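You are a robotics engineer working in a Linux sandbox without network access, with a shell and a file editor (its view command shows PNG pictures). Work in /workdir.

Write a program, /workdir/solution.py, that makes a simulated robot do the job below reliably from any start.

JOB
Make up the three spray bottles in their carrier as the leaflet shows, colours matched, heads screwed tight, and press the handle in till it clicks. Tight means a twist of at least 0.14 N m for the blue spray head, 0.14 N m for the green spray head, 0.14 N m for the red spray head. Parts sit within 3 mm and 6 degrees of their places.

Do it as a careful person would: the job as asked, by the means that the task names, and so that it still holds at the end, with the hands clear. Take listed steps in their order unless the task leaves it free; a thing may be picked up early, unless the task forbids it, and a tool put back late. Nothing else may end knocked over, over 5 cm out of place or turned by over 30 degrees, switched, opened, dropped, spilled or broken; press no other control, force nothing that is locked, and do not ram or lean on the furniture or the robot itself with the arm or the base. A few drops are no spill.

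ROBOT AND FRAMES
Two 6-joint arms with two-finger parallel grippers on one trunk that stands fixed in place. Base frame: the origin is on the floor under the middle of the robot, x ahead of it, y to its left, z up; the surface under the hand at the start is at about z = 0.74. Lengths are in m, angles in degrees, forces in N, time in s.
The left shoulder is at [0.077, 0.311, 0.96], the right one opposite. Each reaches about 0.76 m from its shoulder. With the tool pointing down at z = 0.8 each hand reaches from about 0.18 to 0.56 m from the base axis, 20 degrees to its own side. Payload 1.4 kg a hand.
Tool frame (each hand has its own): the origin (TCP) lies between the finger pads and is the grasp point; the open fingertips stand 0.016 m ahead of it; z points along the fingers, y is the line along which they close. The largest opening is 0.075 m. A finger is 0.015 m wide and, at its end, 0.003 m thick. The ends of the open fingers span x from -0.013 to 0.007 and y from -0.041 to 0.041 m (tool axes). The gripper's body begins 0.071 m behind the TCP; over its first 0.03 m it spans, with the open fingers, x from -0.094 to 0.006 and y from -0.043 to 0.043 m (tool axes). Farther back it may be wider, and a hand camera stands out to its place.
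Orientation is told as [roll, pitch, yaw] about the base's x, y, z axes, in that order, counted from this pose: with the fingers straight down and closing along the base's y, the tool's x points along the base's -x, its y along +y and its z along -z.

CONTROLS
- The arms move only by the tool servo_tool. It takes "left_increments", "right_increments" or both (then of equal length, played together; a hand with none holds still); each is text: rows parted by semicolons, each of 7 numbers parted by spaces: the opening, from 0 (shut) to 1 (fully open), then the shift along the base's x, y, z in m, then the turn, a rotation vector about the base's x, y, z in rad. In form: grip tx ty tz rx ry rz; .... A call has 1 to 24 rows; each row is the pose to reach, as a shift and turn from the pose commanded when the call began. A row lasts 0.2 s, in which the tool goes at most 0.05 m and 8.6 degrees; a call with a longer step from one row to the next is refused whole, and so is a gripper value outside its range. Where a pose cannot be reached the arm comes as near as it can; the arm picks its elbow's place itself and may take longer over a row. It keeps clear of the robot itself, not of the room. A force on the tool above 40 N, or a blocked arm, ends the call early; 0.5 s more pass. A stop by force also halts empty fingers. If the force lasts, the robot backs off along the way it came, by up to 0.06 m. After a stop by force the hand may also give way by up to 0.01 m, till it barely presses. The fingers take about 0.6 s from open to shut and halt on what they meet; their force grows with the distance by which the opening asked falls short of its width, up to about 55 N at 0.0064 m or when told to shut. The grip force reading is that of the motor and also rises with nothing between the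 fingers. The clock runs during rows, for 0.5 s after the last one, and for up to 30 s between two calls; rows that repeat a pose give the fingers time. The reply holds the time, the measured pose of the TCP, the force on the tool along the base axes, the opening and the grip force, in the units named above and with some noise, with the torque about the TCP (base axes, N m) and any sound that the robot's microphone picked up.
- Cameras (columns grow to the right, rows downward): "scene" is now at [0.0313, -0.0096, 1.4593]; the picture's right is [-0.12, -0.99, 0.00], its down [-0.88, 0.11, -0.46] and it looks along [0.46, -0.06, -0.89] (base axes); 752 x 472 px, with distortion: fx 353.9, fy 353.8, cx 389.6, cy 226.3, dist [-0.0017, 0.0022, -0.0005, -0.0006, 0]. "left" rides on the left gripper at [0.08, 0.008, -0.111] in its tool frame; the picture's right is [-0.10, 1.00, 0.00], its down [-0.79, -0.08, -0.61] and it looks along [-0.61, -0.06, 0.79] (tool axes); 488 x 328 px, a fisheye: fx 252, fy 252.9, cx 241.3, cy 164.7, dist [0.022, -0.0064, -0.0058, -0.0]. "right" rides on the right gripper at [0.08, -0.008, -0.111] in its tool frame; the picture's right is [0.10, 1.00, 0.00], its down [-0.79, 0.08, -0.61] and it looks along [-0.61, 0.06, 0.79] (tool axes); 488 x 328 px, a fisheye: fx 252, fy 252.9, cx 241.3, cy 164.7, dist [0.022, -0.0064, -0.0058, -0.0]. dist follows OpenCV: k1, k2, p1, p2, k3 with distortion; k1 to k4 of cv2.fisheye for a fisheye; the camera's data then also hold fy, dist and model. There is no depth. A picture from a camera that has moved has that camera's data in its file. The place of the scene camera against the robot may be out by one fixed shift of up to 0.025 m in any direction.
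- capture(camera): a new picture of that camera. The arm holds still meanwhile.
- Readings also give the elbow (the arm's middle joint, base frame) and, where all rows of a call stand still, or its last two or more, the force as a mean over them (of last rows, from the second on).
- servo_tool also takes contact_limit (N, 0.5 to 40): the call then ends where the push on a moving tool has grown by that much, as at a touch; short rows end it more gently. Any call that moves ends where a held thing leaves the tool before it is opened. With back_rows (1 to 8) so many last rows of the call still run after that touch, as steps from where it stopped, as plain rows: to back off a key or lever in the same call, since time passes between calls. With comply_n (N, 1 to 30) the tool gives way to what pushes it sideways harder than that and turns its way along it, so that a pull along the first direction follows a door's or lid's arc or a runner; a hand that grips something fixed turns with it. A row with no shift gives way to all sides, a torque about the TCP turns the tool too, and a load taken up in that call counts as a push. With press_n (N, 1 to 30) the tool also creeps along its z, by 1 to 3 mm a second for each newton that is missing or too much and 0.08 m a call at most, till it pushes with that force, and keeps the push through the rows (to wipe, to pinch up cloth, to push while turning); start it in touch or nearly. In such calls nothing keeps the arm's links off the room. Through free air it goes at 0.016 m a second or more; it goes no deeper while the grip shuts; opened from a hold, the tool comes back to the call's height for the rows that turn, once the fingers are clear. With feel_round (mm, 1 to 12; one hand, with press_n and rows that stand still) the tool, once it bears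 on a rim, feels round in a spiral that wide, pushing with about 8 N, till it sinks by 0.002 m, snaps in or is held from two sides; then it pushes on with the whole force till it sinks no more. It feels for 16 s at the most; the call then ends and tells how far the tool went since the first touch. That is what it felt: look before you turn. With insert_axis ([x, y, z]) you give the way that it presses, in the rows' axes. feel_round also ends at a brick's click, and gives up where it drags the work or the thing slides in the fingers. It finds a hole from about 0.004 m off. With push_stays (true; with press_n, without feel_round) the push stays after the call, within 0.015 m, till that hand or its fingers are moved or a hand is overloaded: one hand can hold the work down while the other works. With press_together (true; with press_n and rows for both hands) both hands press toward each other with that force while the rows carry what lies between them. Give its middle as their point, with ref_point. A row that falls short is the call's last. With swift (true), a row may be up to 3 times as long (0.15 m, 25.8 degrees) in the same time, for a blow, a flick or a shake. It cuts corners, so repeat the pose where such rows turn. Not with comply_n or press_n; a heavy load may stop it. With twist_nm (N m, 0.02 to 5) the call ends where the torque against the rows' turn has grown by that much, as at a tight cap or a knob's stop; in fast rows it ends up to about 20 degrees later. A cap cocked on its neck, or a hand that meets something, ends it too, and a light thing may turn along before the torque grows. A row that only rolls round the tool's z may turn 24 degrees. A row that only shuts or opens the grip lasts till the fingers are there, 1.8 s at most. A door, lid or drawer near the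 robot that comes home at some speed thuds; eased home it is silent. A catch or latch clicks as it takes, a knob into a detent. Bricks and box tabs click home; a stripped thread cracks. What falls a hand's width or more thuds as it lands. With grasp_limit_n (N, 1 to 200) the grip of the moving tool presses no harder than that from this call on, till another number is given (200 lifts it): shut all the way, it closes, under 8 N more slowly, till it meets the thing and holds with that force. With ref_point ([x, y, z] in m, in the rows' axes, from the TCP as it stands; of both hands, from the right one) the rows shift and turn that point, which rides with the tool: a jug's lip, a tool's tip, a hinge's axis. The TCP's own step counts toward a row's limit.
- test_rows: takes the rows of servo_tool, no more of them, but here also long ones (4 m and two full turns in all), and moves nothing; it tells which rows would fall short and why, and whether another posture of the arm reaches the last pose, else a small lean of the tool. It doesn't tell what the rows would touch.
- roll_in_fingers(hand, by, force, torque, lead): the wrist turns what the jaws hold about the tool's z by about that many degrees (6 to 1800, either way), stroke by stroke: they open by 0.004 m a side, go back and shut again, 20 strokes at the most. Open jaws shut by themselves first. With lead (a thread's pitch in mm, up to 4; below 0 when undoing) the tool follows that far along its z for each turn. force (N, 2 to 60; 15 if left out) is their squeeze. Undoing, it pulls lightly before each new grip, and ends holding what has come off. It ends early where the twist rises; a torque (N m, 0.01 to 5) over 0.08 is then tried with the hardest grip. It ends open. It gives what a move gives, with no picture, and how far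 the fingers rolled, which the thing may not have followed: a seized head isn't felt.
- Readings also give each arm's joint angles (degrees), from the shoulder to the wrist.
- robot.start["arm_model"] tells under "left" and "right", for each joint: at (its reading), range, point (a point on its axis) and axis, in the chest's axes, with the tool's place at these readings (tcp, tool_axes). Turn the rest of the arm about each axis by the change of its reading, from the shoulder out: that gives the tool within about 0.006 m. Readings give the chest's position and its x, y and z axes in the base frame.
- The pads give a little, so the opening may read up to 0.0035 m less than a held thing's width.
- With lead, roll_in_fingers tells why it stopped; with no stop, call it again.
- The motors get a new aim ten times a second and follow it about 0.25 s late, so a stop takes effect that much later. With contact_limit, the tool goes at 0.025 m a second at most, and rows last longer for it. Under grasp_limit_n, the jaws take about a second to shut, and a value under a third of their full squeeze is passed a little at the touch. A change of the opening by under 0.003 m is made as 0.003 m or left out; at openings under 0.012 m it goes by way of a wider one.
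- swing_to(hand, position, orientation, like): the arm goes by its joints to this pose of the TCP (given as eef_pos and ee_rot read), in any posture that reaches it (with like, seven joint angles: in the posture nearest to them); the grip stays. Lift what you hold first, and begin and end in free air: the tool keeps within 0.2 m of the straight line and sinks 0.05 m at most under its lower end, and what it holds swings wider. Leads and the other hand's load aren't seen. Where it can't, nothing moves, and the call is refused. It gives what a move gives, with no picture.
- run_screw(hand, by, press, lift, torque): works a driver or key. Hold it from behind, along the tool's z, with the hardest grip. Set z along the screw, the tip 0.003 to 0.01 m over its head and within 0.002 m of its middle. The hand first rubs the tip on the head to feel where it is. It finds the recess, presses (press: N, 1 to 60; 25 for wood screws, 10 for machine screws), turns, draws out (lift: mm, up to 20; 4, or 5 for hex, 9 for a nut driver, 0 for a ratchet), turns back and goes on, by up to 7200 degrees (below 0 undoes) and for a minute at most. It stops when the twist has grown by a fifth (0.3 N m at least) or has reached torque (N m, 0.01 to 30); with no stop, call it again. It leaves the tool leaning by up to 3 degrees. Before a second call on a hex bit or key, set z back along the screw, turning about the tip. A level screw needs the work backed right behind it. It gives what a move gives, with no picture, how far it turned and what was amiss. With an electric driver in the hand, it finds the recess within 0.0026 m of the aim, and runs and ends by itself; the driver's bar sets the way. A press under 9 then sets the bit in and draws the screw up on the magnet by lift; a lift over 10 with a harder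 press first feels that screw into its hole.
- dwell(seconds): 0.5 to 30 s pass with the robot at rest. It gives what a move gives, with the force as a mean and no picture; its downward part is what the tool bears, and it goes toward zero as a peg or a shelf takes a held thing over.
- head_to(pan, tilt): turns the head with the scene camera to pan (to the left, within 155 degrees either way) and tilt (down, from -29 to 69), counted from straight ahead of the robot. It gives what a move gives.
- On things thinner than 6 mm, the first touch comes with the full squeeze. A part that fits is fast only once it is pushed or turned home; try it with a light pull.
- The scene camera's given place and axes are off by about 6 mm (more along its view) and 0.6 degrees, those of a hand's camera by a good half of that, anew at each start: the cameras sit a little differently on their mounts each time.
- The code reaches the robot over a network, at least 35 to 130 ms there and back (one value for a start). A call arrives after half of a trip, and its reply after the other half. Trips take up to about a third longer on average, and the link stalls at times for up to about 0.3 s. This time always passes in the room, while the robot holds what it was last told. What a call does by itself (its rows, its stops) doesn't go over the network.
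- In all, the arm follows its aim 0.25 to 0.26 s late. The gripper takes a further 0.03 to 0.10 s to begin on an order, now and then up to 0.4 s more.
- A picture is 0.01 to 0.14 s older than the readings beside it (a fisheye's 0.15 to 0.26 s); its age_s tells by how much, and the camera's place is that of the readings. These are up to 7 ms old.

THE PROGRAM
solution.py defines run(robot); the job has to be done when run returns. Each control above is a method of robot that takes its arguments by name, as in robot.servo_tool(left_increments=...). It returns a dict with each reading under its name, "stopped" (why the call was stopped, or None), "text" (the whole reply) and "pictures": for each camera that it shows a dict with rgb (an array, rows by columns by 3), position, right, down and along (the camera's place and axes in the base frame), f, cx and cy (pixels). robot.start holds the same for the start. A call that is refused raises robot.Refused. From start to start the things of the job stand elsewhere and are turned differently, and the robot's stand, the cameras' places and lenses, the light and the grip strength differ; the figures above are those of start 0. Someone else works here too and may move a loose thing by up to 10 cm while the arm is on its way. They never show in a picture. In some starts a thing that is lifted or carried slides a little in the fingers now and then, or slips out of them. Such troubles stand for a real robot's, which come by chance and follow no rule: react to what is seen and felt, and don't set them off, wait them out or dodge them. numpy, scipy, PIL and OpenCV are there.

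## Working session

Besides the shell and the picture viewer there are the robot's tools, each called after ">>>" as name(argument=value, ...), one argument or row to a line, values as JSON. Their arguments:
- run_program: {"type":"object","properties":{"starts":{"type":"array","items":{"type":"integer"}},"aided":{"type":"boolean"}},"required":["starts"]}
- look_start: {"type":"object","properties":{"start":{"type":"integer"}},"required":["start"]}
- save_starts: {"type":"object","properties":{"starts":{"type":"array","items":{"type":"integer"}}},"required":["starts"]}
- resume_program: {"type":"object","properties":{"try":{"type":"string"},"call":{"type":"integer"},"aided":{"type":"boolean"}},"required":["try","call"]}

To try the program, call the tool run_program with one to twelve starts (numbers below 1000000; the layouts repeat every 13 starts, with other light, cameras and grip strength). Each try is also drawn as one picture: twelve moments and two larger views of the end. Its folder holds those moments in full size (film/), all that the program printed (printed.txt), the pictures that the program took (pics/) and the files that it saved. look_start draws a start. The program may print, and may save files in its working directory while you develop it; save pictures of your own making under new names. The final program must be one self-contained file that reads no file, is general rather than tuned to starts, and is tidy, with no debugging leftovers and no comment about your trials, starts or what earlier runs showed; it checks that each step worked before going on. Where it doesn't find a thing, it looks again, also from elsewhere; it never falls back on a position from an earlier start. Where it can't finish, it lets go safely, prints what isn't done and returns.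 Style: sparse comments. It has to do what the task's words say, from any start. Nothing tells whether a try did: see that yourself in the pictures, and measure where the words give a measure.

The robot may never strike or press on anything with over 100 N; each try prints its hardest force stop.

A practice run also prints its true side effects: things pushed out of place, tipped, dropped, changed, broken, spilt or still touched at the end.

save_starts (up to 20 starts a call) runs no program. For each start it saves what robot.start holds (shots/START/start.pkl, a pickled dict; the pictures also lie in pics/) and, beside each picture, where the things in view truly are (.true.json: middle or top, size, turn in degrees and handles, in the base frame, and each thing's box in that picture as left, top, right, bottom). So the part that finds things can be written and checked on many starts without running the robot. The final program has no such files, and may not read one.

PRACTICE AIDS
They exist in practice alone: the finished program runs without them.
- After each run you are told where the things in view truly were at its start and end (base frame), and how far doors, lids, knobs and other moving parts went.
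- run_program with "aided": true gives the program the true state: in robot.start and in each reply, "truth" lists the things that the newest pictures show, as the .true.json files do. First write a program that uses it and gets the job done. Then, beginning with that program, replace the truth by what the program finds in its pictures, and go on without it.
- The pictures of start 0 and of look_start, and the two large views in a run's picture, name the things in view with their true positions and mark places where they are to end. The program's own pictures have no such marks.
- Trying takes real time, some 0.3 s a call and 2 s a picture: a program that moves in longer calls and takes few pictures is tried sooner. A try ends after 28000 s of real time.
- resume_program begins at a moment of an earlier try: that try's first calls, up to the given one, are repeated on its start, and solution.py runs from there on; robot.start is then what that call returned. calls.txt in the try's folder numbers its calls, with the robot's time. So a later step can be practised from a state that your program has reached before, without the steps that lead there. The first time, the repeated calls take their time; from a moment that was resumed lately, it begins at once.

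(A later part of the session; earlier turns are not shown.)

```bash
cd /workdir/dev; cat src/70_*.py src/80_*.py
```

```text
# ---------------------------------------------------------------- finding things

def marks(thing, count=10):
    """Some points spread over a thing."""
    skin = thing.shape.skin
    return apply(thing.pose, skin[np.linspace(0, len(skin) - 1, count).astype(int)] * .8 + thing.shape.centre * .2)


class Survey(Cell):
    """Finds the bench, the carrier and the parts, and keeps track of them."""

    def __init__(self, robot):
        super().__init__(robot)
        self.bench = None
        self.carrier = Thing('carrier', 'carrier', CARRIER)
        self.bottles, self.heads, self.rings = (
            {colour: Thing(f'{word} {kind}', kind, build(colour), colour) for colour, word in COLOURS.items()}
            for kind, build in (('bottle', bottle_shape), ('head', head_shape), ('ring', ring_shape)))
        self.tubes = [Thing(f'dip tube {i + 1}', 'tube', TUBE) for i in range(3)]
        self.handle = Thing('handle', 'handle', HANDLE)
        self.coloured = [*self.bottles.values(), *self.heads.values(), *self.rings.values()]
        self.fixtures = [Thing(name, 'fixture', Shape(*pieces, step=6)) for name, pieces in FIXTURES.items()]
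        self.fixtures += [Thing(name, 'fixture', Shape((UNKNOWN, corners), step=500)) for name, corners in SURROUNDINGS.items()]
        self.things += [self.carrier, *self.coloured, *self.tubes, self.handle, *self.fixtures]

    def on_bench(self, place):
        depth, across, _ = apply(inv(self.bench), place)[0]
        return -.36 < depth < .27 and -.62 < across < .6 and (depth < .075 or abs(across - .03) > .2)

    def first_look(self):
        for arm in self.arms:
            stop = self.follow(arm, np.array([arm.q, np.r_[arm.q[0], PARK[1:4], arm.q[4:]], PARK]), rest=0)
            if stop:
                raise Trouble(f'the {arm.side} arm could not draw back: {stop}')
        for pan, tilt in (HEAD_AIM, (0, 48), (-15, 56), (15, 56), (0, 64)):
            self.call('head_to', pan=pan, tilt=tilt)
            self.call('dwell', seconds=.5)
            self.scene_error = np.eye(4)
            view = self.snap()
            guess = detect_carrier(self.carrier, view, [])
            if guess and guess.score > .6:
                level = shift(*guess.pose[:3, 3]) @ rz(bearing(guess.pose[:3, 0]))
                pose = fit([Guess(self.carrier, level, spread(30, (.01, .01, 5)))], [view], [], .01)[0].pose
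                self.scene_error = shift(z=BOARD_TOP - pose[2, 3])
                self.carrier.pose, view.pose = self.scene_error @ pose, self.scene_error @ view.pose
                if self.find_bench(view):
                    return view
        raise Trouble('the carrier and its bench were not found')

    def find_bench(self, view):
        guess = detect_bench(view, self.carrier)
        self.bench = shift(*guess.pose[:2, 3], BOARD_TOP) @ rz(bearing(guess.pose[:3, 0]))
        for fixture in self.fixtures:
            fixture.pose = self.bench
        for thing, place in zip(self.tubes + [self.handle], TUBE_PLACES + [HANDLE_PLACE]):
            thing.pose = self.bench @ place
        return guess.score > .5

    def calibrate_arms(self):
        """Learns how far the readings of each arm are off, from views of the carrier."""
        sightings, middle = [], self.carrier.pose[:3, 3] + [0, 0, .04]
        for arm in self.arms:
            q = viewpoints(arm, middle, (.22, .28, .36))
            q = q[self.gap_at(arm, q, FULL_OPENING, cap=.06) > .055]
            for goal in telling_views(arm, q, self.carrier.pose, 14):
                self.go(arm, goal, margins=(.05, .035))
                view = self.snap(arm)
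                guess = detect_carrier(self.carrier, view, self.known())
                if guess and guess.score > .6:
                    sightings.append((arm, arm.readings + arm.play, view.pose, guess))
            self.go(arm, PARK, rest=0, margins=(.05, .035))
        misses, self.carrier.pose = calibrate(sightings, self.carrier.pose)
        return all(sum(miss < 6 for miss, seen in zip(misses, sightings) if seen[0] is arm) >= 10 for arm in self.arms)

    def align_scene(self):
        view = self.snap()
        guess = detect_carrier(self.carrier, view, [])
        if not guess or guess.score < .6:
            return False
        frame = self.carrier.pose @ shift(z=.04)
        level = shift(*guess.pose[:3, 3]) @ rz(bearing(guess.pose[:3, 0]))
        pose = fit([Guess(self.carrier, level, spread(30, (.01, .01, 5)))], [view], [], .01)[0].pose
        change = self.carrier.pose @ inv(pose)
        if norm(apply(change, frame[:3, 3])[0] - frame[:3, 3]) > .03:
            return False
        self.scene_error, view.pose = change @ self.scene_error, change @ view.pose
        self.find_bench(view)
        self.scan(view)
        return True

    def outline(self, thing, view):
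        return Outline(view, thing.shape, thing.pose, [(t.shape, t.pose) for t in self.known(thing)])

    def scan(self, view):
        """Follows the loose coloured parts in a view, and seeks those that are missing."""
        loose = [t for t in self.coloured if t.seat is None and not self.holder(t)]
        for thing in loose:
            if thing.pose is not None:
                outline = self.outline(thing, view)
                if outline.share > .5 and outline.match(.006)[0] < .35:
                    thing.pose = None
        for thing in loose:
            if thing.pose is None:
                guess = self.seek(thing, view)
                thing.pose = guess and guess.pose

    def seek(self, thing, view, allowed=None):
        others = self.resting(thing)
        for guess in detect(thing, view, self.known(), allowed or self.on_bench):
            solid = [t for t in others if t.name not in (*FLOORS, 'rack')]
            if guess.score > .45 and guess.support > 15 and clearance(moved(guess.pose, skin_balls(thing)), solid) > -.009:
                return guess
        return None

    def prepare(self):
        for _ in range(3):
            self.scan(self.first_look())
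            if self.calibrate_arms() and self.align_scene():
                return
            for thing in self.things[1:]:
                thing.pose = None
        raise Trouble('the arms could not be calibrated')

    def refresh(self):
        """Draws the arms back and follows up on whatever has been moved."""
        self.park(*self.arms)
        view = self.snap()
        if self.outline(self.carrier, view).match(.008)[0] < .45:
            self.track_carrier(view)
        self.scan(view)

    def track_carrier(self, view):
        carrier, found = self.carrier, []
        middle = carrier.centre
        for yaw in range(-60, 61, 10):
            pose = carrier.pose @ rz(yaw)
            riders = [(t.shape, pose @ inv(carrier.pose) @ t.pose) for t in carrier.riders]
            score, offset = Outline(view, CARRIER, pose, riders).match(.12)
            found.append((score, shift(*(on_level(view, view.pixels(middle[None])[0] + offset, middle[2]) - middle)) @ pose))
        old, guesses = carrier.pose, []
        for _, pose in sorted(found, key=lambda item: -item[0])[:4]:
            carrier.move(pose)
            guesses += fit([Guess(carrier, pose, spread((20, 20, 1), (.1, .1, 8)))], [view], self.known(), .012, (7, 5, 4, 3, 2, 2))
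        best = max(guesses, key=lambda guess: guess.score)
        carrier.move(best.pose if best.score > .45 else old)

    def nearest_arm(self, place):
        return min(self.arms, key=lambda arm: norm(place - arm.base))

    def resting_guess(self, thing, pose):
        sigma = RESTS[thing.kind][2] if thing.kind in RESTS else spread((8, 8, 2), (2, 2, 8))
        return Guess(thing, pose, sigma, shift(*apply(pose, thing.shape.centre)[0]))

    def search(self, thing):
        """Looks all over the bench for a part, with the hands' cameras."""
        for depth, across in sorted(product((-.15, .05), (-.42, -.2, 0, .2, .42)), key=lambda at: at[1] * (thing.kind != 'head' and -1 or 1)):
            place = apply(self.bench, np.array([depth, across, .03]))
            arm = self.nearest_arm(place[0])
            self.park(self.other(arm))
            view = self.look(arm, place + box((-.06, .06), (-.06, .06), (0,)))
            guess = view and self.seek(thing, view)
            if guess:
                return self.note(guess)
        raise Trouble(f'the {thing.name} was not found')

    def close_views(self, thing, *skipped):
        arm, views = self.nearest_arm(thing.centre), []
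        self.park(self.other(arm))
        for _ in range(2):
            views += filter(None, [self.look(arm, marks(thing), views, [thing, *skipped])])
        if not views:
            raise Trouble(f'the {thing.name} cannot be seen')
        return views

    def locate(self, thing):
        """Measures a resting part and its neighbours in two close views, which it returns."""
        if thing.pose is None:
            self.search(thing)
        centre, views, poses = thing.centre, self.close_views(thing), [thing.pose]
        if thing.kind in RESTS:
            poses += [g.pose for g in detect(thing, views[0], self.known(), lambda place: norm(place - centre) < .13)]
        if thing.kind == 'bottle':
            poses += [pose @ shift(z=.098) @ rx(180) for pose in poses[:2] if lean(pose) > 45]
        best = max((fit([self.resting_guess(thing, pose)], views, self.known(), .015, (7, 5, 4, 3, 2, 2))[0] for pose in poses),
                   key=lambda guess: guess.score)
        if best.score < .45:
            thing.pose = None
            raise Trouble(f'the {thing.name} is not where it was')
        self.note(best)
        for other in self.resting(thing):
            if other.kind in GRASPS and other.seat is None and norm(other.centre - centre) < .2:
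                guess = fit([self.resting_guess(other, other.pose)], views, self.known(), .012)[0]
                if guess.score > .55 and guess.support > 60:
                    self.note(guess)
        return views


# ---------------------------------------------------------------- taking and placing

GRIP_FORCES = {'bottle': 25, 'ring': 18, 'tube': 20, 'head': 40, 'handle': 45}
# For each kind: its seated height in the frame of what takes it; and over that, the heights at which it
# hovers, may first touch and is let go.
SEATS = {'bottle': (0, .052, .035, .0005), 'ring': (.105, .04, .028, .007), 'tube': (.011, .135, .122, .0015),
         'head': (.123, .037, .0125, -.001), 'handle': (.011, .045, .029, .004)}
PECKS = [(0, 0), *((radius * math.cos(a * DEG), radius * math.sin(a * DEG))
                   for radius, angles in ((1, (0, 120, 240, 60, 180, 300)), (1.8, (30, 150, 270, 90, 210, 330))) for a in angles)]


def seat_pose(thing, seat):
    return seat.pose @ (WELLS[thing.colour] if thing.kind == 'bottle' else shift(z=SEATS[thing.kind][0]))


def turned_like(place, pose):
    """The pose at a place, with the turn about z and the side up that another pose has."""
    local = inv(place) @ pose
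    return place @ rz(bearing(local[:3, 0])) @ (np.eye(4) if local[2, 2] > 0 else OTHER_FACE)


class Handling(Survey):
    """Takes parts, passes them on and sets them in their places."""

    def __init__(self, robot):
        super().__init__(robot)
        self.failed = []

    def grudges(self, thing, arm):
        """Extra cost of the grasps that are like those that have failed."""
        poses = GRASPS[thing.kind].poses
        return sum(2.0 * (norm(poses[:, :3, 2] - grip[:3, 2]) < .3) for was, by, grip in self.failed if was is thing and by is arm)

    def held_guess(self, arm, pitch=0):
        tool = arm.pose
        return Guess(arm.held, tool @ ry(pitch) @ arm.hold, spread((3, .6, 3), (3, 7, 3)), tool)

    def seat_guess(self, seat):
        sigma = spread((6, 6, 2), (.3, .3, 3)) if seat is self.carrier else spread((4, 4, 2), (1.5, 1.5, .5))
        return Guess(seat, seat.pose, sigma)

    def measure_hold(self, arm, views, seat=None):
        """Finds how a part sits in the fingers, and with it where its seat is."""
        best = None
        for pitch in (0, -18, 18, -40, 40):
            guesses = [self.held_guess(arm, pitch)] + ([self.seat_guess(seat)] if seat else [])
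            fit(guesses, views, self.known(), .006 if best is None else .015, (7, 5, 4, 3, 2, 2, 2))
            if best is None or guesses[0].score > best[0].score + .03:
                best = guesses
            if best[0].score > .65:
                break
        for guess in best:
            if guess.score < .3:
                raise Trouble(f'the {guess.thing.name} is not seen where it should be')
        for guess in best:
            self.note(guess)

    def confirm(self, arm, thing, views):
        """Looks once more at a part that the hand is about to take."""
        view = self.snap(arm)
        outline = self.outline(thing, view)
        if outline.share > .3 and outline.match(.007)[0] < .3 * outline.trust:
            raise Trouble(f'the {thing.name} has moved')
        for earlier in views:
            earlier.noise = OTHER_VIEW_NOISE
        guess = fit([Guess(thing, thing.pose, spread(2.5, 1.5), shift(*thing.centre))], [view, *views], self.known(), .005)[0]
        self.note(guess)

    def close_in(self, arm, thing, index, views=(), force=None, upright=False):
        """Brings a hand round a part and shuts it."""
        grasps = GRASPS[thing.kind]

        def grip():
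            return (turned_like(shift(*thing.pose[:3, 3]), thing.pose) if upright else thing.pose) @ grasps.poses[index]

        self.go(arm, arm.solve(grip() @ APPROACH[-1]), grasps.opening[index])
        self.confirm(arm, thing, views)
        self.settle(arm, grip() @ APPROACH[-1], tolerance=.003)
        stop = self.slide(arm, grip(), contact_limit=9)
        if not stop:
            self.settle(arm, grip(), tolerance=.001)
            self.set_jaws(arm, 0, force or GRIP_FORCES[thing.kind])
        if stop or not -.005 < arm.opening - grasps.width[index] < .004:
            self.failed.append((thing, arm, grasps.poses[index]))
            self.let_go(arm, grasps.opening[index])
            raise Trouble(f'the {arm.side} hand did not get hold of the {thing.name}')
        giver = self.holder(thing)
        if giver:
            giver.held = None
        arm.held, arm.grasp = thing, index
        arm.hold = shift(y=-(inv(arm.pose) @ grip())[1, 3]) @ inv(arm.pose) @ grip() @ inv(grasps.poses[index])

    def let_go(self, arm, opening=None, back=.03):
        opening = opening or GRASPS[arm.held.kind].opening[arm.grasp]
        arm.held = None
        self.set_jaws(arm, opening)
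        self.slide(arm, arm.pose @ shift(z=-back), .4, rest=3)

    def pick(self, arm, thing, index, views):
        self.park(self.other(arm))
        self.close_in(arm, thing, index, views)
        stop = self.slide(arm, shift(z=LIFTS[thing.kind]) @ arm.pose, rest=4)
        if stop:
            raise Trouble(f'the {thing.name} could not be lifted: {stop}')
        self.measure_hold(arm, [self.snap(arm)])

    def observe(self, arm, points, count, skipped, avoid=()):
        """Views of a held part from its own hand and from the other one."""
        views = []
        for _ in range(count):
            views += filter(None, [self.look(self.other(arm), points, views, skipped, avoid)])
        for view in views:
            view.noise = OTHER_VIEW_NOISE
        return [self.snap(arm), *views]

    def hand_over(self, giver, tool, index):
        thing, taker, width = giver.held, self.other(giver), giver.opening
        self.park(taker)
        self.go(giver, giver.solve(tool))
        views = self.observe(giver, marks(thing), 1, [thing])
        self.measure_hold(giver, views)
        self.close_in(taker, thing, index, views)
        self.let_go(giver, width + .014, .05)
        self.park(giver)
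        self.measure_hold(taker, [self.snap(taker)])

    def put_down(self, arm, path):
        self.park(self.other(arm))
        self.go(arm, arm.solve(path[0] @ inv(arm.hold)))
        self.measure_hold(arm, [self.snap(arm)])
        self.slide(arm, shift(z=.008) @ path[-1] @ inv(arm.hold))
        self.slide(arm, shift(z=-.002) @ path[-1] @ inv(arm.hold), contact_limit=4)
        self.let_go(arm)

    def insert(self, arm, seat, path):
        """Lines a held part up over its seat and lowers it in."""
        thing = arm.held
        _, hover, touch, last = SEATS[thing.kind]

        def at(height, aside=(0, 0)):
            return turned_like(seat_pose(thing, seat) @ shift(*aside, height), path[-1])

        def height():
            return (inv(at(0)) @ thing.pose)[2, 3] * np.sign(path[-1][2, 2])

        def bring(pose, tolerance):
            self.settle(arm, pose @ inv(arm.hold), pose[:3, 3], tolerance)

        self.park(self.other(arm))
        self.go(arm, arm.solve(path[0] @ inv(arm.hold)))
        bring(at(hover), .002)
        tools = arm.solve(at(last) @ inv(arm.hold) @ APPROACH[[0, 2]])
        avoid = [arm.balls(q, arm.opening + .015) for q in tools if np.isfinite(q).all()]
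        points = apply(at(0), box((-.008, .008), (-.008, .008), (touch + .003, hover + .006)))
        for _ in range(3):
            self.measure_hold(arm, self.observe(arm, points, 2, [thing, *seat.riders * (seat.kind == 'bottle')], avoid), seat)
            miss = twist_of(inv(at(hover)) @ thing.pose)
            if norm(miss[:2]) < .006 and norm(miss[3:5]) < 4 * DEG:
                break
            bring(at(hover), .001)
        for peck in PECKS[:13 if thing.kind == 'handle' else 4]:
            aside = np.array(peck) * (.0008 if thing.kind == 'handle' else .0015)
            bring(at(touch + .004, aside), .0005)
            self.slide(arm, at(touch - .007, aside) @ inv(arm.hold), .15, contact_limit=6)
            if height() < touch - .0035:
                self.slide(arm, at(last) @ inv(arm.hold), .3, contact_limit=7)
                if height() < last + .005:
                    return
            self.slide(arm, at(touch + .006, aside) @ inv(arm.hold))
        bring(at(hover), .002)
        raise Trouble(f'the {thing.name} does not go in')

    def check_seated(self, thing, seat, views):
        """Whether a part that was let go sits in its place; if so it rides with its seat from now on."""
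        place = turned_like(seat_pose(thing, seat), thing.pose)
        trials = [fit([Guess(thing, pose, spread(4, (5, 5, 5 if thing.kind in ('head', 'handle') else .5))), self.seat_guess(seat)],
                      views, self.known(), .004) for pose in (place, thing.pose)]
        guess, under = max(trials, key=lambda trial: trial[0].score)
        if guess.score < .35:
            return False
        if under.score > .25:
            self.note(under)
        self.note(guess)
        miss = twist_of(inv(turned_like(seat_pose(thing, seat), thing.pose)) @ thing.pose)
        if norm(miss[:2]) > .005 or abs(miss[2]) > .004 or norm(miss[3:5]) > 7 * DEG:
            return False
        thing.seat = seat
        seat.riders.append(thing)
        return True
```

```bash
cd /workdir/dev; cat src/90_*.py; cat wrap.py e5.py mk.sh build.sh rs.py
```

```text
# ---------------------------------------------------------------- the job

TIGHT = .14
THREAD_TURN, THREAD_PITCH, THREAD_DROP = 525, .004, .006
LIGHT_PUSH, FIRM_PUSH = 7, 24


class Job(Handling):

    def entries(self, thing, seat):
        """Poses of a part on its way in, for each turn in which it may go in, and a cost for each."""
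        _, hover, _, last = SEATS[thing.kind]
        ways = shift(z=[hover, (hover + last) / 2, last])[None]
        if thing.kind == 'handle':
            gaps = np.array([30, 150, 270]) * DEG
            sides = np.r_[shift(.11 * np.cos(gaps), .11 * np.sin(gaps), hover), shift(z=[.19])]
            ways = np.concatenate([sides[:, None], ways.repeat(4, 0)], 1)
        turns = STATIONS['ring'] if thing.kind == 'ring' else SPINS
        paths = (seat_pose(thing, seat) @ ways[:, None] @ turns[:, None]).reshape(-1, *ways.shape[1:])
        near = self.resting(thing, seat, self.carrier, *seat.riders * (seat.kind == 'bottle'))
        paths = paths[clearance(moved(paths, skin_balls(thing)), near).min(1) > .003]
        if thing.kind == 'handle':
            return paths, abs(wrap(2 * (bearing(paths[:, -1, :3, 0]) - bearing(seat.pose[:3, 0])))) / 200
        return paths, np.zeros(len(paths))

    def advance(self, thing, seat):
        """One step that brings a part nearer to its seat."""
        arm = self.holder(thing)
        if arm is None:
            self.refresh()
            views = self.locate(thing)
            cost, arm, index = Plan(self, thing, *self.entries(thing, seat)).pick()
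            if cost == np.inf:
                raise Trouble(f'the {thing.name} is out of reach')
            return self.pick(arm, thing, index, views)
        cost, action, *details = Plan(self, thing, *self.entries(thing, seat)).onward(arm, inv(arm.hold), arm.grasp)
        if cost == np.inf:
            raise Trouble(f'there is no way on for the {thing.name}')
        if action == 'hand over':
            return self.hand_over(arm, *details)
        if action == 'put down':
            return self.put_down(arm, *details)
        self.insert(arm, seat, *details)
        self.let_go(arm)
        views = [self.snap(arm), self.snap(self.other(arm))]
        views[1].noise = OTHER_VIEW_NOISE
        if not self.check_seated(thing, seat, views) and not self.check_seated(thing, seat, self.close_views(thing, seat)):
            raise Trouble(f'the {thing.name} does not sit right')

    def recover(self):
        for arm in self.arms:
            if arm.held and arm.opening < GRASPS[arm.held.kind].width[arm.grasp] - .005:
                arm.held.pose = None
                arm.held = None

    def persist(self, done, step, tries=6):
        for _ in range(25):
            if done():
                return
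            try:
                step()
            except Trouble as trouble:
                print(f'Trying again: {trouble}.')
                self.recover()
                tries -= 1
                if not tries:
                    raise
        raise Trouble('it took too many steps')

    def fit_in(self, thing, seat):
        self.persist(lambda: thing.seat, lambda: self.advance(thing, seat))
        if thing.kind == 'tube':
            seat.shape = bottle_shape(seat.colour, with_tube=True)

    def plan_stroke(self, thing, angle, tilt_cost, last_arm):
        """The (cost, arm, grasp, angle) of the best stroke toward turning an upright part by an angle."""
        grasps, best = GRASPS[thing.kind], NO_WAY
        obstacles, pose = self.resting(thing), turned_like(shift(*thing.pose[:3, 3]), thing.pose)
        angles = np.sign(angle) * np.unique(np.minimum(np.arange(0, 201, 10), abs(angle)))
        for arm in self.arms:
            able = np.flatnonzero(grasps.firm)
            cost = rate(arm, (pose @ grasps.poses[able])[:, None] @ APPROACH, grasps.opening[able], obstacles)
            toll = grasps.cost + tilt_cost * (1 + grasps.poses[:, 2, 2]) + self.grudges(thing, arm) + (arm is not last_arm)
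            for turned in angles[1:] if angle else angles:
                able, cost = able[np.isfinite(cost)], cost[np.isfinite(cost)]
                tools = (pose @ rz(turned) @ shift(z=-.002) @ grasps.poses[able])[:, None] @ APPROACH[[0, 2]]
                cost = np.maximum(cost, rate(arm, tools, grasps.opening[able], obstacles))
                if len(able):
                    total = cost + toll[able] - abs(turned) / 30 - 2 * (turned == angle)
                    best = best_of(best, (total.min(), arm, able[total.argmin()], turned))
        if best[0] == np.inf:
            raise Trouble(f'no hand can turn the {thing.name}')
        return best

    def stroke(self, arm, angle, force, **options):
        """Turns the held part about its upright axis while pressing it down. Returns the twist felt at the end."""
        thing, tool, rest = arm.held, arm.pose, arm.q
        axis, point = shift(*thing.pose[:3, 3]), arm.hold[:3, 3]
        angles = np.linspace(0, angle, 2 + int(abs(angle) / 4))
        path = arm.solve(axis @ shift(z=angles / 360 * THREAD_PITCH * (thing.kind == 'head')) @ rz(angles) @ inv(axis) @ tool)
        if not (arm.freedom(path) > -1.5).all():
            raise Trouble(f'the {arm.side} hand cannot turn that far')
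        stop = None
        for share in (.5, 1) if force > 10 else ():
            stop = stop or self.follow(arm, np.array([rest, rest]), rest=1, push=(force * share, point))
        stop = stop or self.follow(arm, path, .6, 3, push=(force, point) if force else None, **options)
        twist = arm.torque[2] + np.cross(arm.pose[:3, 3] - thing.pose[:3, 3], arm.force)[2]
        if force:
            self.follow(arm, np.array([arm.q if stop else path[-1]] * 2), push=(1, point))
        return twist, stop

    def regrip(self, arm, thing, index):
        self.park(self.other(arm))
        self.close_in(arm, thing, index, force=200, upright=True)

    def inspect(self, thing):
        """Measures a seated part against its seat in two close views."""
        views = self.close_views(thing, thing.seat)
        guesses = fit([Guess(thing, thing.pose, spread(4, (3, 3, 8))), self.seat_guess(thing.seat)], views, self.known(), .008)
        if min(guess.score for guess in guesses) < .4:
            raise Trouble(f'the {thing.name} is not seen in its place')
        for guess in guesses[::-1]:
            self.note(guess)
        return twist_of(inv(turned_like(seat_pose(thing, thing.seat), thing.pose)) @ thing.pose)

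    def screw(self, head):
        """Screws a head down and tight, and leaves its nozzle pointing outward."""
        state = {'turned': 0, 'tight': False, 'done': False, 'arm': None}

        def step():
            outward = bearing((self.carrier.pose @ WELLS[head.colour] - self.carrier.pose)[:3, 3])
            left = (bearing(head.pose[:3, 0]) - outward + 5) % 360 - 5
            if state['tight'] and left < 5:
                state['done'] = True
                return
            while not state['tight'] and left < max(30, THREAD_TURN + 75 - state['turned']):
                left += 360
            firm = not state['tight'] and state['turned'] > THREAD_TURN - 110
            _, arm, index, angle = self.plan_stroke(head, -left, 3 if firm else 1, state['arm'])
            self.regrip(arm, head, index)
            try:
                twist = self.stroke(arm, angle, FIRM_PUSH if firm else LIGHT_PUSH)
            finally:
                self.let_go(arm)
            state['turned'], state['arm'] = state['turned'] - angle, arm
            if firm and state['turned'] > THREAD_TURN + 60 and twist > TIGHT:
                state['tight'] = self.inspect(head)[2] < .0015 - THREAD_DROP

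        self.persist(lambda: state['done'], step)

    def click_handle(self):
        """Turns the handle's bar as the leaflet shows and presses it home."""
        handle, arm = self.handle, None
        for _ in range(4):
            left = wrap(2 * (bearing(self.carrier.pose[:3, 0]) - bearing(handle.pose[:3, 0]))) / 2
            _, arm, index, angle = self.plan_stroke(handle, left, 2, arm)
            self.regrip(arm, handle, index)
            self.stroke(arm, angle, 0)
            if angle == left:
                break
            self.let_go(arm)
        rest, point = np.array([arm.q] * 2), apply(arm.hold, np.array([0, 0, .21]))[0]
        for force in (8, 14, 20, 26, 32, 37):
            if self.follow(arm, rest, rest=3, push=(force, point)) or 'snap' in self.heard:
                break
        self.follow(arm, rest, push=(1, point))
        self.let_go(arm)

    def far_first(self, arm):
        return sorted(COLOURS, key=lambda colour: -norm((self.carrier.pose @ WELLS[colour])[:3, 3] - arm.base))

    def steps(self):
        left, right = self.arms
        for colour in self.far_first(left):
            yield self.bottles[colour].name, lambda: self.fit_in(self.bottles[colour], self.carrier)
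        for colour in self.far_first(left):
            yield self.rings[colour].name, lambda: self.fit_in(self.rings[colour], self.bottles[colour])
        for tube, colour in zip(self.tubes, self.far_first(left)):
            yield tube.name, lambda: self.fit_in(tube, self.bottles[colour])
        for colour in self.far_first(right):
            yield self.heads[colour].name, lambda: self.fit_in(self.heads[colour], self.bottles[colour])
            yield 'screw', lambda: self.screw(self.heads[colour])
        yield 'handle', lambda: self.fit_in(self.handle, self.carrier)
        yield 'click', lambda: self.persist(lambda: 'snap' in self.heard, self.click_handle, 3)
        yield 'park', lambda: self.park(*self.arms)


# ======== development wrapper ========
import os, pickle, time, json, traceback, glob, functools
np.set_printoptions(precision=1, suppress=True, linewidth=220)
cv2.setNumThreads(1)
class Tap:
    def __init__(s, robot):
        s.rb = robot; s.start = robot.start; s.Refused = robot.Refused; s.n = 0; s.truth = {}; s.f = open('calls.pkl', 'wb'); s.last = None; s.t = 0; s.state = robot.start
        pickle.dump(robot.start, s.f)
    def __getattr__(s, name):
        def call(**k):
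            s.n += 1
            r = getattr(s.rb, name)(**k)
            for t in r.get('truth') or []: s.truth[t['name'] + (str(t['centre']) if 'tube' in t['name'] else '')] = t
            s.last = r
            if 't' in r: s.t = r['t']; s.state = r
            small = {a: b for a, b in r.items() if a not in ('text', 'pictures')}
            small['pictures'] = {c: {a: (cv2.imencode('.png', b)[1] if a == 'rgb' else b) for a, b in p.items()} for c, p in r.get('pictures', {}).items()}
            pickle.dump((name, k, small), s.f); s.f.flush()
            odd = {a: b for a, b in r.items() if b and not a.startswith(('left_', 'right_', 'chest', 'head pan')) and a not in ('t', 'truth', 'pictures', 'text') and 'allow' not in a}
            if odd: log('!!', name, str(odd)[:300])
            return r
        return call
TAP = None; JOB = None; LOG = None; DEPTH = [0]; FITS = None
def log(*a): print('%4d %6.1f' % (TAP.n, TAP.t), ' ' * DEPTH[0], *a, file=LOG, flush=True)
def show(x):
    if isinstance(x, Arm): return x.side[0].upper()
    if isinstance(x, Thing): return x.name
    if isinstance(x, (list, tuple)): return '(' + ','.join(filter(None, map(show, x))) + ')' if len(x) < 6 else ''
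    if isinstance(x, (float, np.floating)): return '%.3g' % x
    if isinstance(x, (str, int, np.integer, bool, np.bool_)): return str(x)
    return ''
def mmdeg(t): return np.r_[t[:3] * 1e3, t[3:] / DEG]
def trace(cls, name, after=None):
    f = getattr(cls, name)
    def g(self, *a, **k):
        if after is None: log(name, *filter(None, map(show, a)))
        DEPTH[0] += 1
        try: r = f(self, *a, **k)
        finally: DEPTH[0] -= 1
        if after: log(name, after(self, a, k, r))
        return r
    setattr(cls, name, g)
def gdesc(thing, i):
    G = GRASPS[thing.kind]; p = G.poses[i]; return 'w%.0f t%.0f' % (G.width[i] * 1e3, math.degrees(math.acos(-p[2, 2])) * (1 if p[2, 0] <= 0 else -1))
def instrument():
    for n in 'refresh locate search pick hand_over put_down insert let_go inspect screw click_handle track_carrier fit_in'.split(): trace(Job, n)
    trace(Job, 'close_in', lambda s, a, k, r: '%s %s open %.1f' % (show(a[:2]), gdesc(a[1], a[2]), a[0].opening * 1e3))
    trace(Job, 'slide', lambda s, a, k, r: '%s miss %s F %s %s' % (show(a[0]), mmdeg(np.r_[a[0].pose[:3, 3] - a[1][:3, 3], twist_of(a[0].pose @ inv(a[1]))[3:]]), a[0].force, 'CL' if 'contact_limit' in k else '') + (' part %s' % ((a[0].held.pose[:3, 3] - (a[1] @ a[0].hold)[:3, 3]) * 1e3) if a[0].held else ''))
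    trace(Job, 'check_seated', lambda s, a, k, r: '%s %s' % (r, None if a[0].pose is None else mmdeg(twist_of(inv(turned_like(seat_pose(a[0], a[1]), a[0].pose)) @ a[0].pose))))
    trace(Job, 'stroke', lambda s, a, k, r: '%s twist %.2f %s %s' % (show(a), *r, k))
    trace(Job, 'inspect', lambda s, a, k, r: mmdeg(r))
    trace(Job, 'look', lambda s, a, k, r: show(a[0]) + (' NONE' if r is None else ' %s' % ((r.pose[:3, 3] - a[1].mean(0)) * 100).round()))
    trace(Plan, 'pick', lambda s, a, k, r: show(r) + (' ' + gdesc(s.thing, r[2]) if r[0] < np.inf else ''))
    snap = Job.snap
    def snapped(self, arm=None):
        v = snap(self, arm); v.call = TAP.n; v.balls = np.vstack([e.balls(e.q, e.opening) for e in self.arms]); return v
    Job.snap = snapped
    plain = globals()['fit']
    def fitted(guesses, views, things, *a, **k):
        r = plain(guesses, views, things, *a, **k)
        import sys; who = sys._getframe(1).f_code.co_name
        if who in ('<listcomp>', '<genexpr>'): who = sys._getframe(2).f_code.co_name
        if not who.startswith('detect'):
            pickle.dump(dict(n=TAP.n, who=who, guesses=[(g.thing.name, g.start, g.pose, g.sigma, g.anchor, g.score) for g in guesses], args=(a, k), views=[(v.call, v.pose, v.noise, v.balls.astype(np.float32)) for v in views], things={t.name: t.pose for t in things}, tubed=[t.name for t in things if t.kind == 'bottle' and len(t.shape.shades) > 5]), FITS); FITS.flush()
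            log('fit', who, ' | '.join('%s %.2f/%d %s' % (g.thing.name, g.score, g.support, mmdeg(np.r_[(apply(g.pose, g.thing.shape.centre) - apply(g.start, g.thing.shape.centre))[0], twist_of(g.pose @ inv(g.start))[3:]])) for g in guesses))
        return r
    globals()['fit'] = fitted
def save(job, k):
    name = lambda t: t and t.name
    return dict(step=k, n=TAP.n, t=TAP.t, key=TAP.state['left_eef_pos'] + TAP.state['right_eef_pos'], bench=job.bench, scene=job.scene_error, heard=job.heard,
                arms=[{**{a: getattr(arm, a) for a in 'errors given_mount command opening jaws hold grasp lag way play refused readings force torque'.split()}, 'held': name(arm.held)} for arm in job.arms],
                things={t.name: (t.pose, name(t.seat), [r.name for r in t.riders]) for t in job.things})
def restore(ck, first):
    class R: start = first
    job = Job(R); by = {t.name: t for t in job.things}
    job.bench, job.scene_error, job.heard = ck['bench'], ck['scene'], ck['heard']
    for arm, d in zip(job.arms, ck['arms']): arm.__dict__.update(d); arm.held = by.get(d['held'])
    for n, (pose, seat, riders) in ck['things'].items():
        t = by[n]; t.pose, t.seat, t.riders = pose, by.get(seat), [by[r] for r in riders]
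        if t.kind == 'tube' and seat: t.seat.shape = bottle_shape(t.seat.colour, True)
    return job
def run(robot):
    global TAP, JOB, LOG, FITS
    TAP = Tap(robot); LOG = open('log.txt', 'w'); FITS = open('fits.pkl', 'wb'); instrument(); t0 = time.time(); first = 0
    res = json.load(open('/workdir/dev/resume.json')) if robot.start.get('t', 1) != 0 else None
    cks = open('ck.pkl', 'wb')
    try:
        if res:
            ck = pickle.load(open(res['ck'], 'rb')); job = restore(ck, pickle.load(open('/workdir/shots/0/start.pkl', 'rb'))); job.robot = TAP; TAP.n = ck['n']; first = ck['step']; TAP.t = ck['t']
            TAP.state = dict(left_eef_pos=ck['key'][:3], right_eef_pos=ck['key'][3:])
        else:
            job = Job(TAP); job.prepare()
        if 'experiment' in globals(): return experiment(job)
        for k, (name, step) in enumerate(job.steps()):
            if k < first: continue
            pickle.dump(save(job, k), cks); cks.flush(); log('=====', k, name)
            if k >= STOP: break
            try: step()
            except Trouble as e: print('FAILED', k, name, e); break
    except Exception: print(traceback.format_exc()[-900:])
    print(TAP.n, 'calls, t %.0f, real %.0f, cpu %.0f' % (TAP.t, time.time() - t0, time.process_time()))
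_print = print
def print(*a, **k):
    _print(*a, **k)
    if 'file' not in k and LOG: log('PRINT', *a)
def experiment(job):
    head = job.heads[BLUE]; turned = 0; arm = None
    def rel():
        t = {x['name']: x for x in job.call('capture', camera='scene')['truth']}; h, b = t['blue spray head'], t['blue spray bottle']
        log('rel', wrap(h['yaw'] - b['yaw']), 'bottle', b['yaw'], b['tilt'], 'carrier', t['bottle carrier']['yaw'], t['bottle carrier']['centre'])
    def one(angle, push, **k):
        nonlocal arm
        _, arm, index, angle = job.plan_stroke(head, angle, 2, arm)
        job.regrip(arm, head, index); job.stroke(arm, angle, push, **k); job.let_go(arm); rel(); return angle
    while turned < 500: turned -= one(turned - 500, 5)
    for push, tw in ((24, .1), (24, .14), (24, .18), (24, .22), (32, .18), (32, .22), (32, .26), (32, .3)):
        one(-50, push, twist_nm=tw)
    for push, tw in ((32, .05), (32, .08), (32, .11), (32, .14), (32, .18)):
        one(25, push, twist_nm=tw)
#!/bin/bash
cd /workdir && dev/build.sh && (cat dev/sol.py dev/wrap.py; echo "STOP = ${1:-99}") > solution.py && python -c "import solution" && rm -rf __pycache__
#!/bin/bash
cd /workdir && cat dev/src/[0-9]*.py > dev/sol.py
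import sys,pickle,json
run,step=sys.argv[1],int(sys.argv[2]);f=open(f'/workdir/runs/{run}/ck.pkl','rb')
while True:
    ck=pickle.load(f)
    if ck['step']==step: break
pickle.dump(ck,open('/workdir/dev/resume.pkl','wb'));json.dump(dict(ck='/workdir/dev/resume.pkl'),open('/workdir/dev/resume.json','w'));print('call',ck['n'],'t',ck['t'])
```

```bash
cd /workdir; sed -n '/^ 47[1-9]/,$p' runs/030_start2/log.txt | cut -c1-230 | head -80; cat runs/030_start2/printed.txt | tail -20; cat dev/q9.py
```

```text
 471  893.7  rel -54.0 bottle 37.0 0 carrier -88.0 [0.394, 0.008, 0.769]
 474  903.0   fit confirm blue head 0.89/126 [ 0.2  4.8 -0.6 -0.3 -2.1  0.1]
 475  904.2   slide L miss [ 1.  -0.7 -0.3  0.1  0.   0. ] F [ 1.  -0.5  1. ] 
 476  907.3   slide L miss [-0.8  1.4  0.7  0.2 -0.1  0. ] F [ 0.1 -0.4  0.9] CL
 477  908.5   slide L miss [-1.5  0.7 -0.2 -0.2  0.3  0.1] F [-1.   1.  -0.1] 
 478  909.6   slide L miss [ 1.4 -1.5 -0.6 -0.1 -0.2 -0.1] F [-2.2  2.  -0.6] 
 479  910.8   slide L miss [ 1.  -1.  -1.2  0.1  0.1 -0.4] F [ 0.3 -0.5 -0.3] 
 480  911.9   slide L miss [-0.3  0.4 -0.5  0.1 -0.   0.1] F [ 1.4 -1.1 -0.1] 
 481  913.5  close_in (L,blue head) w24 t20 open 24.6
 484  918.7   !! servo_tool {'stopped': 'stopped in row 10 (left hand): the torque grew by the amount asked; the commanded pose is now the measured one', 'stopped in row 10 (left hand)': 'the torque grew by the amount asked; the c
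 485  919.8  stroke (L,-50,24) twist -0.01 stopped in row 10 (left hand): the torque grew by the amount asked; the commanded pose is now the measured one {'twist_nm': 0.1}
 485  919.8  let_go L
 487  924.2   slide L miss [-2.9  2.1 -6.7  0.8  1.2  0.3] F [-0.3  0.1 -0.6] 
 488  924.2  rel -88.0 bottle 38.0 0 carrier -88.0 [0.394, 0.008, 0.769]
 490  926.4   fit confirm blue head 0.80/147 [-2.1 -0.6  2.  -1.6 -1.2 -0. ]
 491  927.6   slide L miss [-0.6  1.  -0.1  0.2  0.3 -0. ] F [-0.4  0.4 -0.4] 
 492  930.8   slide L miss [ 1.  -0.5  0.7 -0.2 -0.2  0.4] F [ 0.9 -0.4  0.3] CL
 493  932.0   slide L miss [-0.  -0.3 -0.4  0.2  0.1 -0. ] F [ 1.4 -1.   0.8] 
 494  933.5  close_in (L,blue head) w24 t30 open 24.6
 497  936.6   !! servo_tool {'stopped': 'stopped in row 3 (left hand): the torque grew by the amount asked; the commanded pose is now the measured one', 'stopped in row 3 (left hand)': 'the torque grew by the amount asked; the com
 498  937.8  stroke (L,-50,24) twist -0.03 stopped in row 3 (left hand): the torque grew by the amount asked; the commanded pose is now the measured one {'twist_nm': 0.14}
 498  937.8  let_go L
 499  939.6   !! servo_tool {'left hand out of reach, approached as far as the arm can': "row 1 (row 1: the arm can't take that pose from this posture; short by 0.0 m and 3.0 degrees)"}
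 500  941.5   slide L miss [ -6.1   7.8 -14.8   0.2   0.1  -0.1] F [ 0.1 -0.5 -0.4] 
 501  941.5  rel -93.0 bottle 38.0 0 carrier -88.0 [0.394, 0.008, 0.769]
 503  943.4   fit confirm blue head 0.72/156 [-0.9  2.   2.1 -1.3 -1.2  0.1]
 504  945.2   slide L miss [ -6.3   5.2 -17.    0.7   0.7   0. ] F [-1.6  0.7 -0.3] 
 505  946.9   slide L miss [ -6.3   5.3 -16.1   0.8   0.9   0.2] F [-1.4  1.3 -0.7] 
 506  948.5   slide L miss [ -8.7   5.  -18.6   0.6   1.2  -0.1] F [ 0.4 -0.2 -0.2] 
 507  950.2   slide L miss [ -6.3   4.6 -16.7   0.6   0.7   0.1] F [-0.4  0.3  0.1] 
 508  952.0   slide L miss [ -7.4   4.6 -16.6   0.6   0.9  -0.1] F [-1.5  0.8 -0.3] 
 509  955.3   slide L miss [ -7.3   6.  -16.7   0.7   0.8   0.2] F [-1.5  1.6 -0.3] CL
 510  957.0   slide L miss [ -9.1   6.1 -17.4   0.8   1.4  -0.1] F [-1.6  1.  -0.2] 
 511  958.8   slide L miss [ -7.2   5.5 -16.8   0.6   0.9   0.2] F [-1.4  1.3 -0.5] 
 512  960.5   slide L miss [ -7.4   3.9 -17.4   0.5   0.8  -0.2] F [-1.5  0.7 -0.4] 
 513  962.3   slide L miss [ -7.5   5.6 -18.1   0.8   0.9   0.2] F [ 0.4 -0.2  0.3] 
 514  964.0   slide L miss [ -7.4   4.7 -17.2   0.5   0.9  -0.2] F [-1.5  1.1 -0.2] 
 515  965.6  close_in (L,blue head) w24 t30 open 27.9
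 517  967.7   !! servo_tool {'stopped': 'stopped in row 2 (left hand): the force on the tool passed its limit at 42 N (the readings are from after the stop); the commanded pose is now the measured one', 'stops so far': '1, the har
 518  968.8   !! servo_tool {'stops so far': '1, the hardest at 42 N'}
 518  968.8  stroke (L,-50,24) twist 0.00 stopped in row 2 (left hand): the force on the tool passed its limit at 42 N (the readings are from after the stop); the commanded pose is now the measured one {'twist_nm': 0.18}
 518  968.8  let_go L
 519  971.0   !! servo_tool {'left hand out of reach, approached as far as the arm can': "row 1 (row 1: the arm can't take that pose from this posture; short by 0.0 m and 3.0 degrees)", 'stops so far': '1, the hardest at 42 N'}
 520  973.0    !! servo_tool {'stops so far': '1, the hardest at 42 N'}
 520  973.0   slide L miss [ -8.9   5.4 -21.2   0.   -0.1  -0.1] F [ 1.2 -1.  -0.2] 
 521  973.0  rel -93.0 bottle 30.0 0 carrier -88.0 [0.394, 0.008, 0.769]
 522  975.0   !! servo_tool {'stops so far': '1, the hardest at 42 N'}
 523  975.0  PRINT globals(): return experiment(job)
                                         ~~~~~~~~~~^^^^^
  File "solution.py", line 2027, in experiment
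    one(-50, push, twist_nm=tw)
    ~~~^^^^^^^^^^^^^^^^^^^^^^^^
  File "solution.py", line 2024, in one
    job.regrip(arm, head, index); job.stroke(arm, angle, push, **k); job.let_go(arm); rel(); return angle
    ~~~~~~~~~~^^^^^^^^^^^^^^^^^^
  File "solution.py", line 1837, in regrip
    self.close_in(arm, thing, index, force=200, upright=True)
    ~~~~~~~~~~~~~^^^^^^^^^^^^^^^^^^^^^^^^^^^^^^^^^^^^^^^^^^^^
  File "solution.py", line 1948, in g
    try: r = f(self, *a, **k)
             ~^^^^^^^^^^^^^^^
  File "solution.py", line 1609, in close_in
    self.confirm(arm, thing, views)
    ~~~~~~~~~~~~^^^^^^^^^^^^^^^^^^^
  File "solution.py", line 1595, in confirm
    raise Trouble(f'the {thing.name} has moved')
<run_path>.Trouble: the blue head has moved

 523  975.0  PRINT 523 calls, t 975, real 391, cpu 4
  File "solution.py", line 2027, in experiment
    one(-50, push, twist_nm=tw)
    ~~~^^^^^^^^^^^^^^^^^^^^^^^^
  File "solution.py", line 2024, in one
    job.regrip(arm, head, index); job.stroke(arm, angle, push, **k); job.let_go(arm); rel(); return angle
    ~~~~~~~~~~^^^^^^^^^^^^^^^^^^
  File "solution.py", line 1837, in regrip
    self.close_in(arm, thing, index, force=200, upright=True)
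    ~~~~~~~~~~~~~^^^^^^^^^^^^^^^^^^^^^^^^^^^^^^^^^^^^^^^^^^^^
  File "solution.py", line 1948, in g
    try: r = f(self, *a, **k)
             ~^^^^^^^^^^^^^^^
  File "solution.py", line 1609, in close_in
    self.confirm(arm, thing, views)
    ~~~~~~~~~~~~^^^^^^^^^^^^^^^^^^^
  File "solution.py", line 1595, in confirm
    raise Trouble(f'the {thing.name} has moved')
<run_path>.Trouble: the blue head has moved

523 calls, t 975, real 391, cpu 4
from dv import *
import re
np.set_printoptions(precision=2)
for run in sys.argv[1:]:
    st,L=calls(run);base=0 if st.get('t',1)==0 else pickle.load(open(f'/workdir/runs/{run}/ck.pkl','rb'))['n'];col=None;print(run)
    for line in open(f'/workdir/runs/{run}/log.txt'):
        if ' screw ' in line and 'head' in line: col=line.split()[-2];print(col)
        m=re.match(r'\s*(\d+).*stroke \((.),([-\d.]+),(\d+)\) twist (.*)',line)
        if m:
            n=int(m[1])-base;r=L[n-2][2];side={'L':'left','R':'right'}[m[2]]
            def T(k):
                for j in range(k,-1,-1):
                    t={x['name']:x for x in L[j][2].get('truth') or []}
                    if f'{col} spray head' in t and f'{col} spray bottle' in t: return t[f'{col} spray head'],t[f'{col} spray bottle']
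            h,b=T(n-2);h2,b2=T(min(n+1,len(L)-1))
            print(m[1],m[2],m[3],m[4],'twist',m[5],'F',r.get(side+'_mean force'),'T',r[side+'_ft_torque'],'rel',wrap(h['yaw']-b['yaw']),'after',wrap(h2['yaw']-b2['yaw']),'tilt',b['tilt'],b2['tilt'],'z',h['centre'][2])
```

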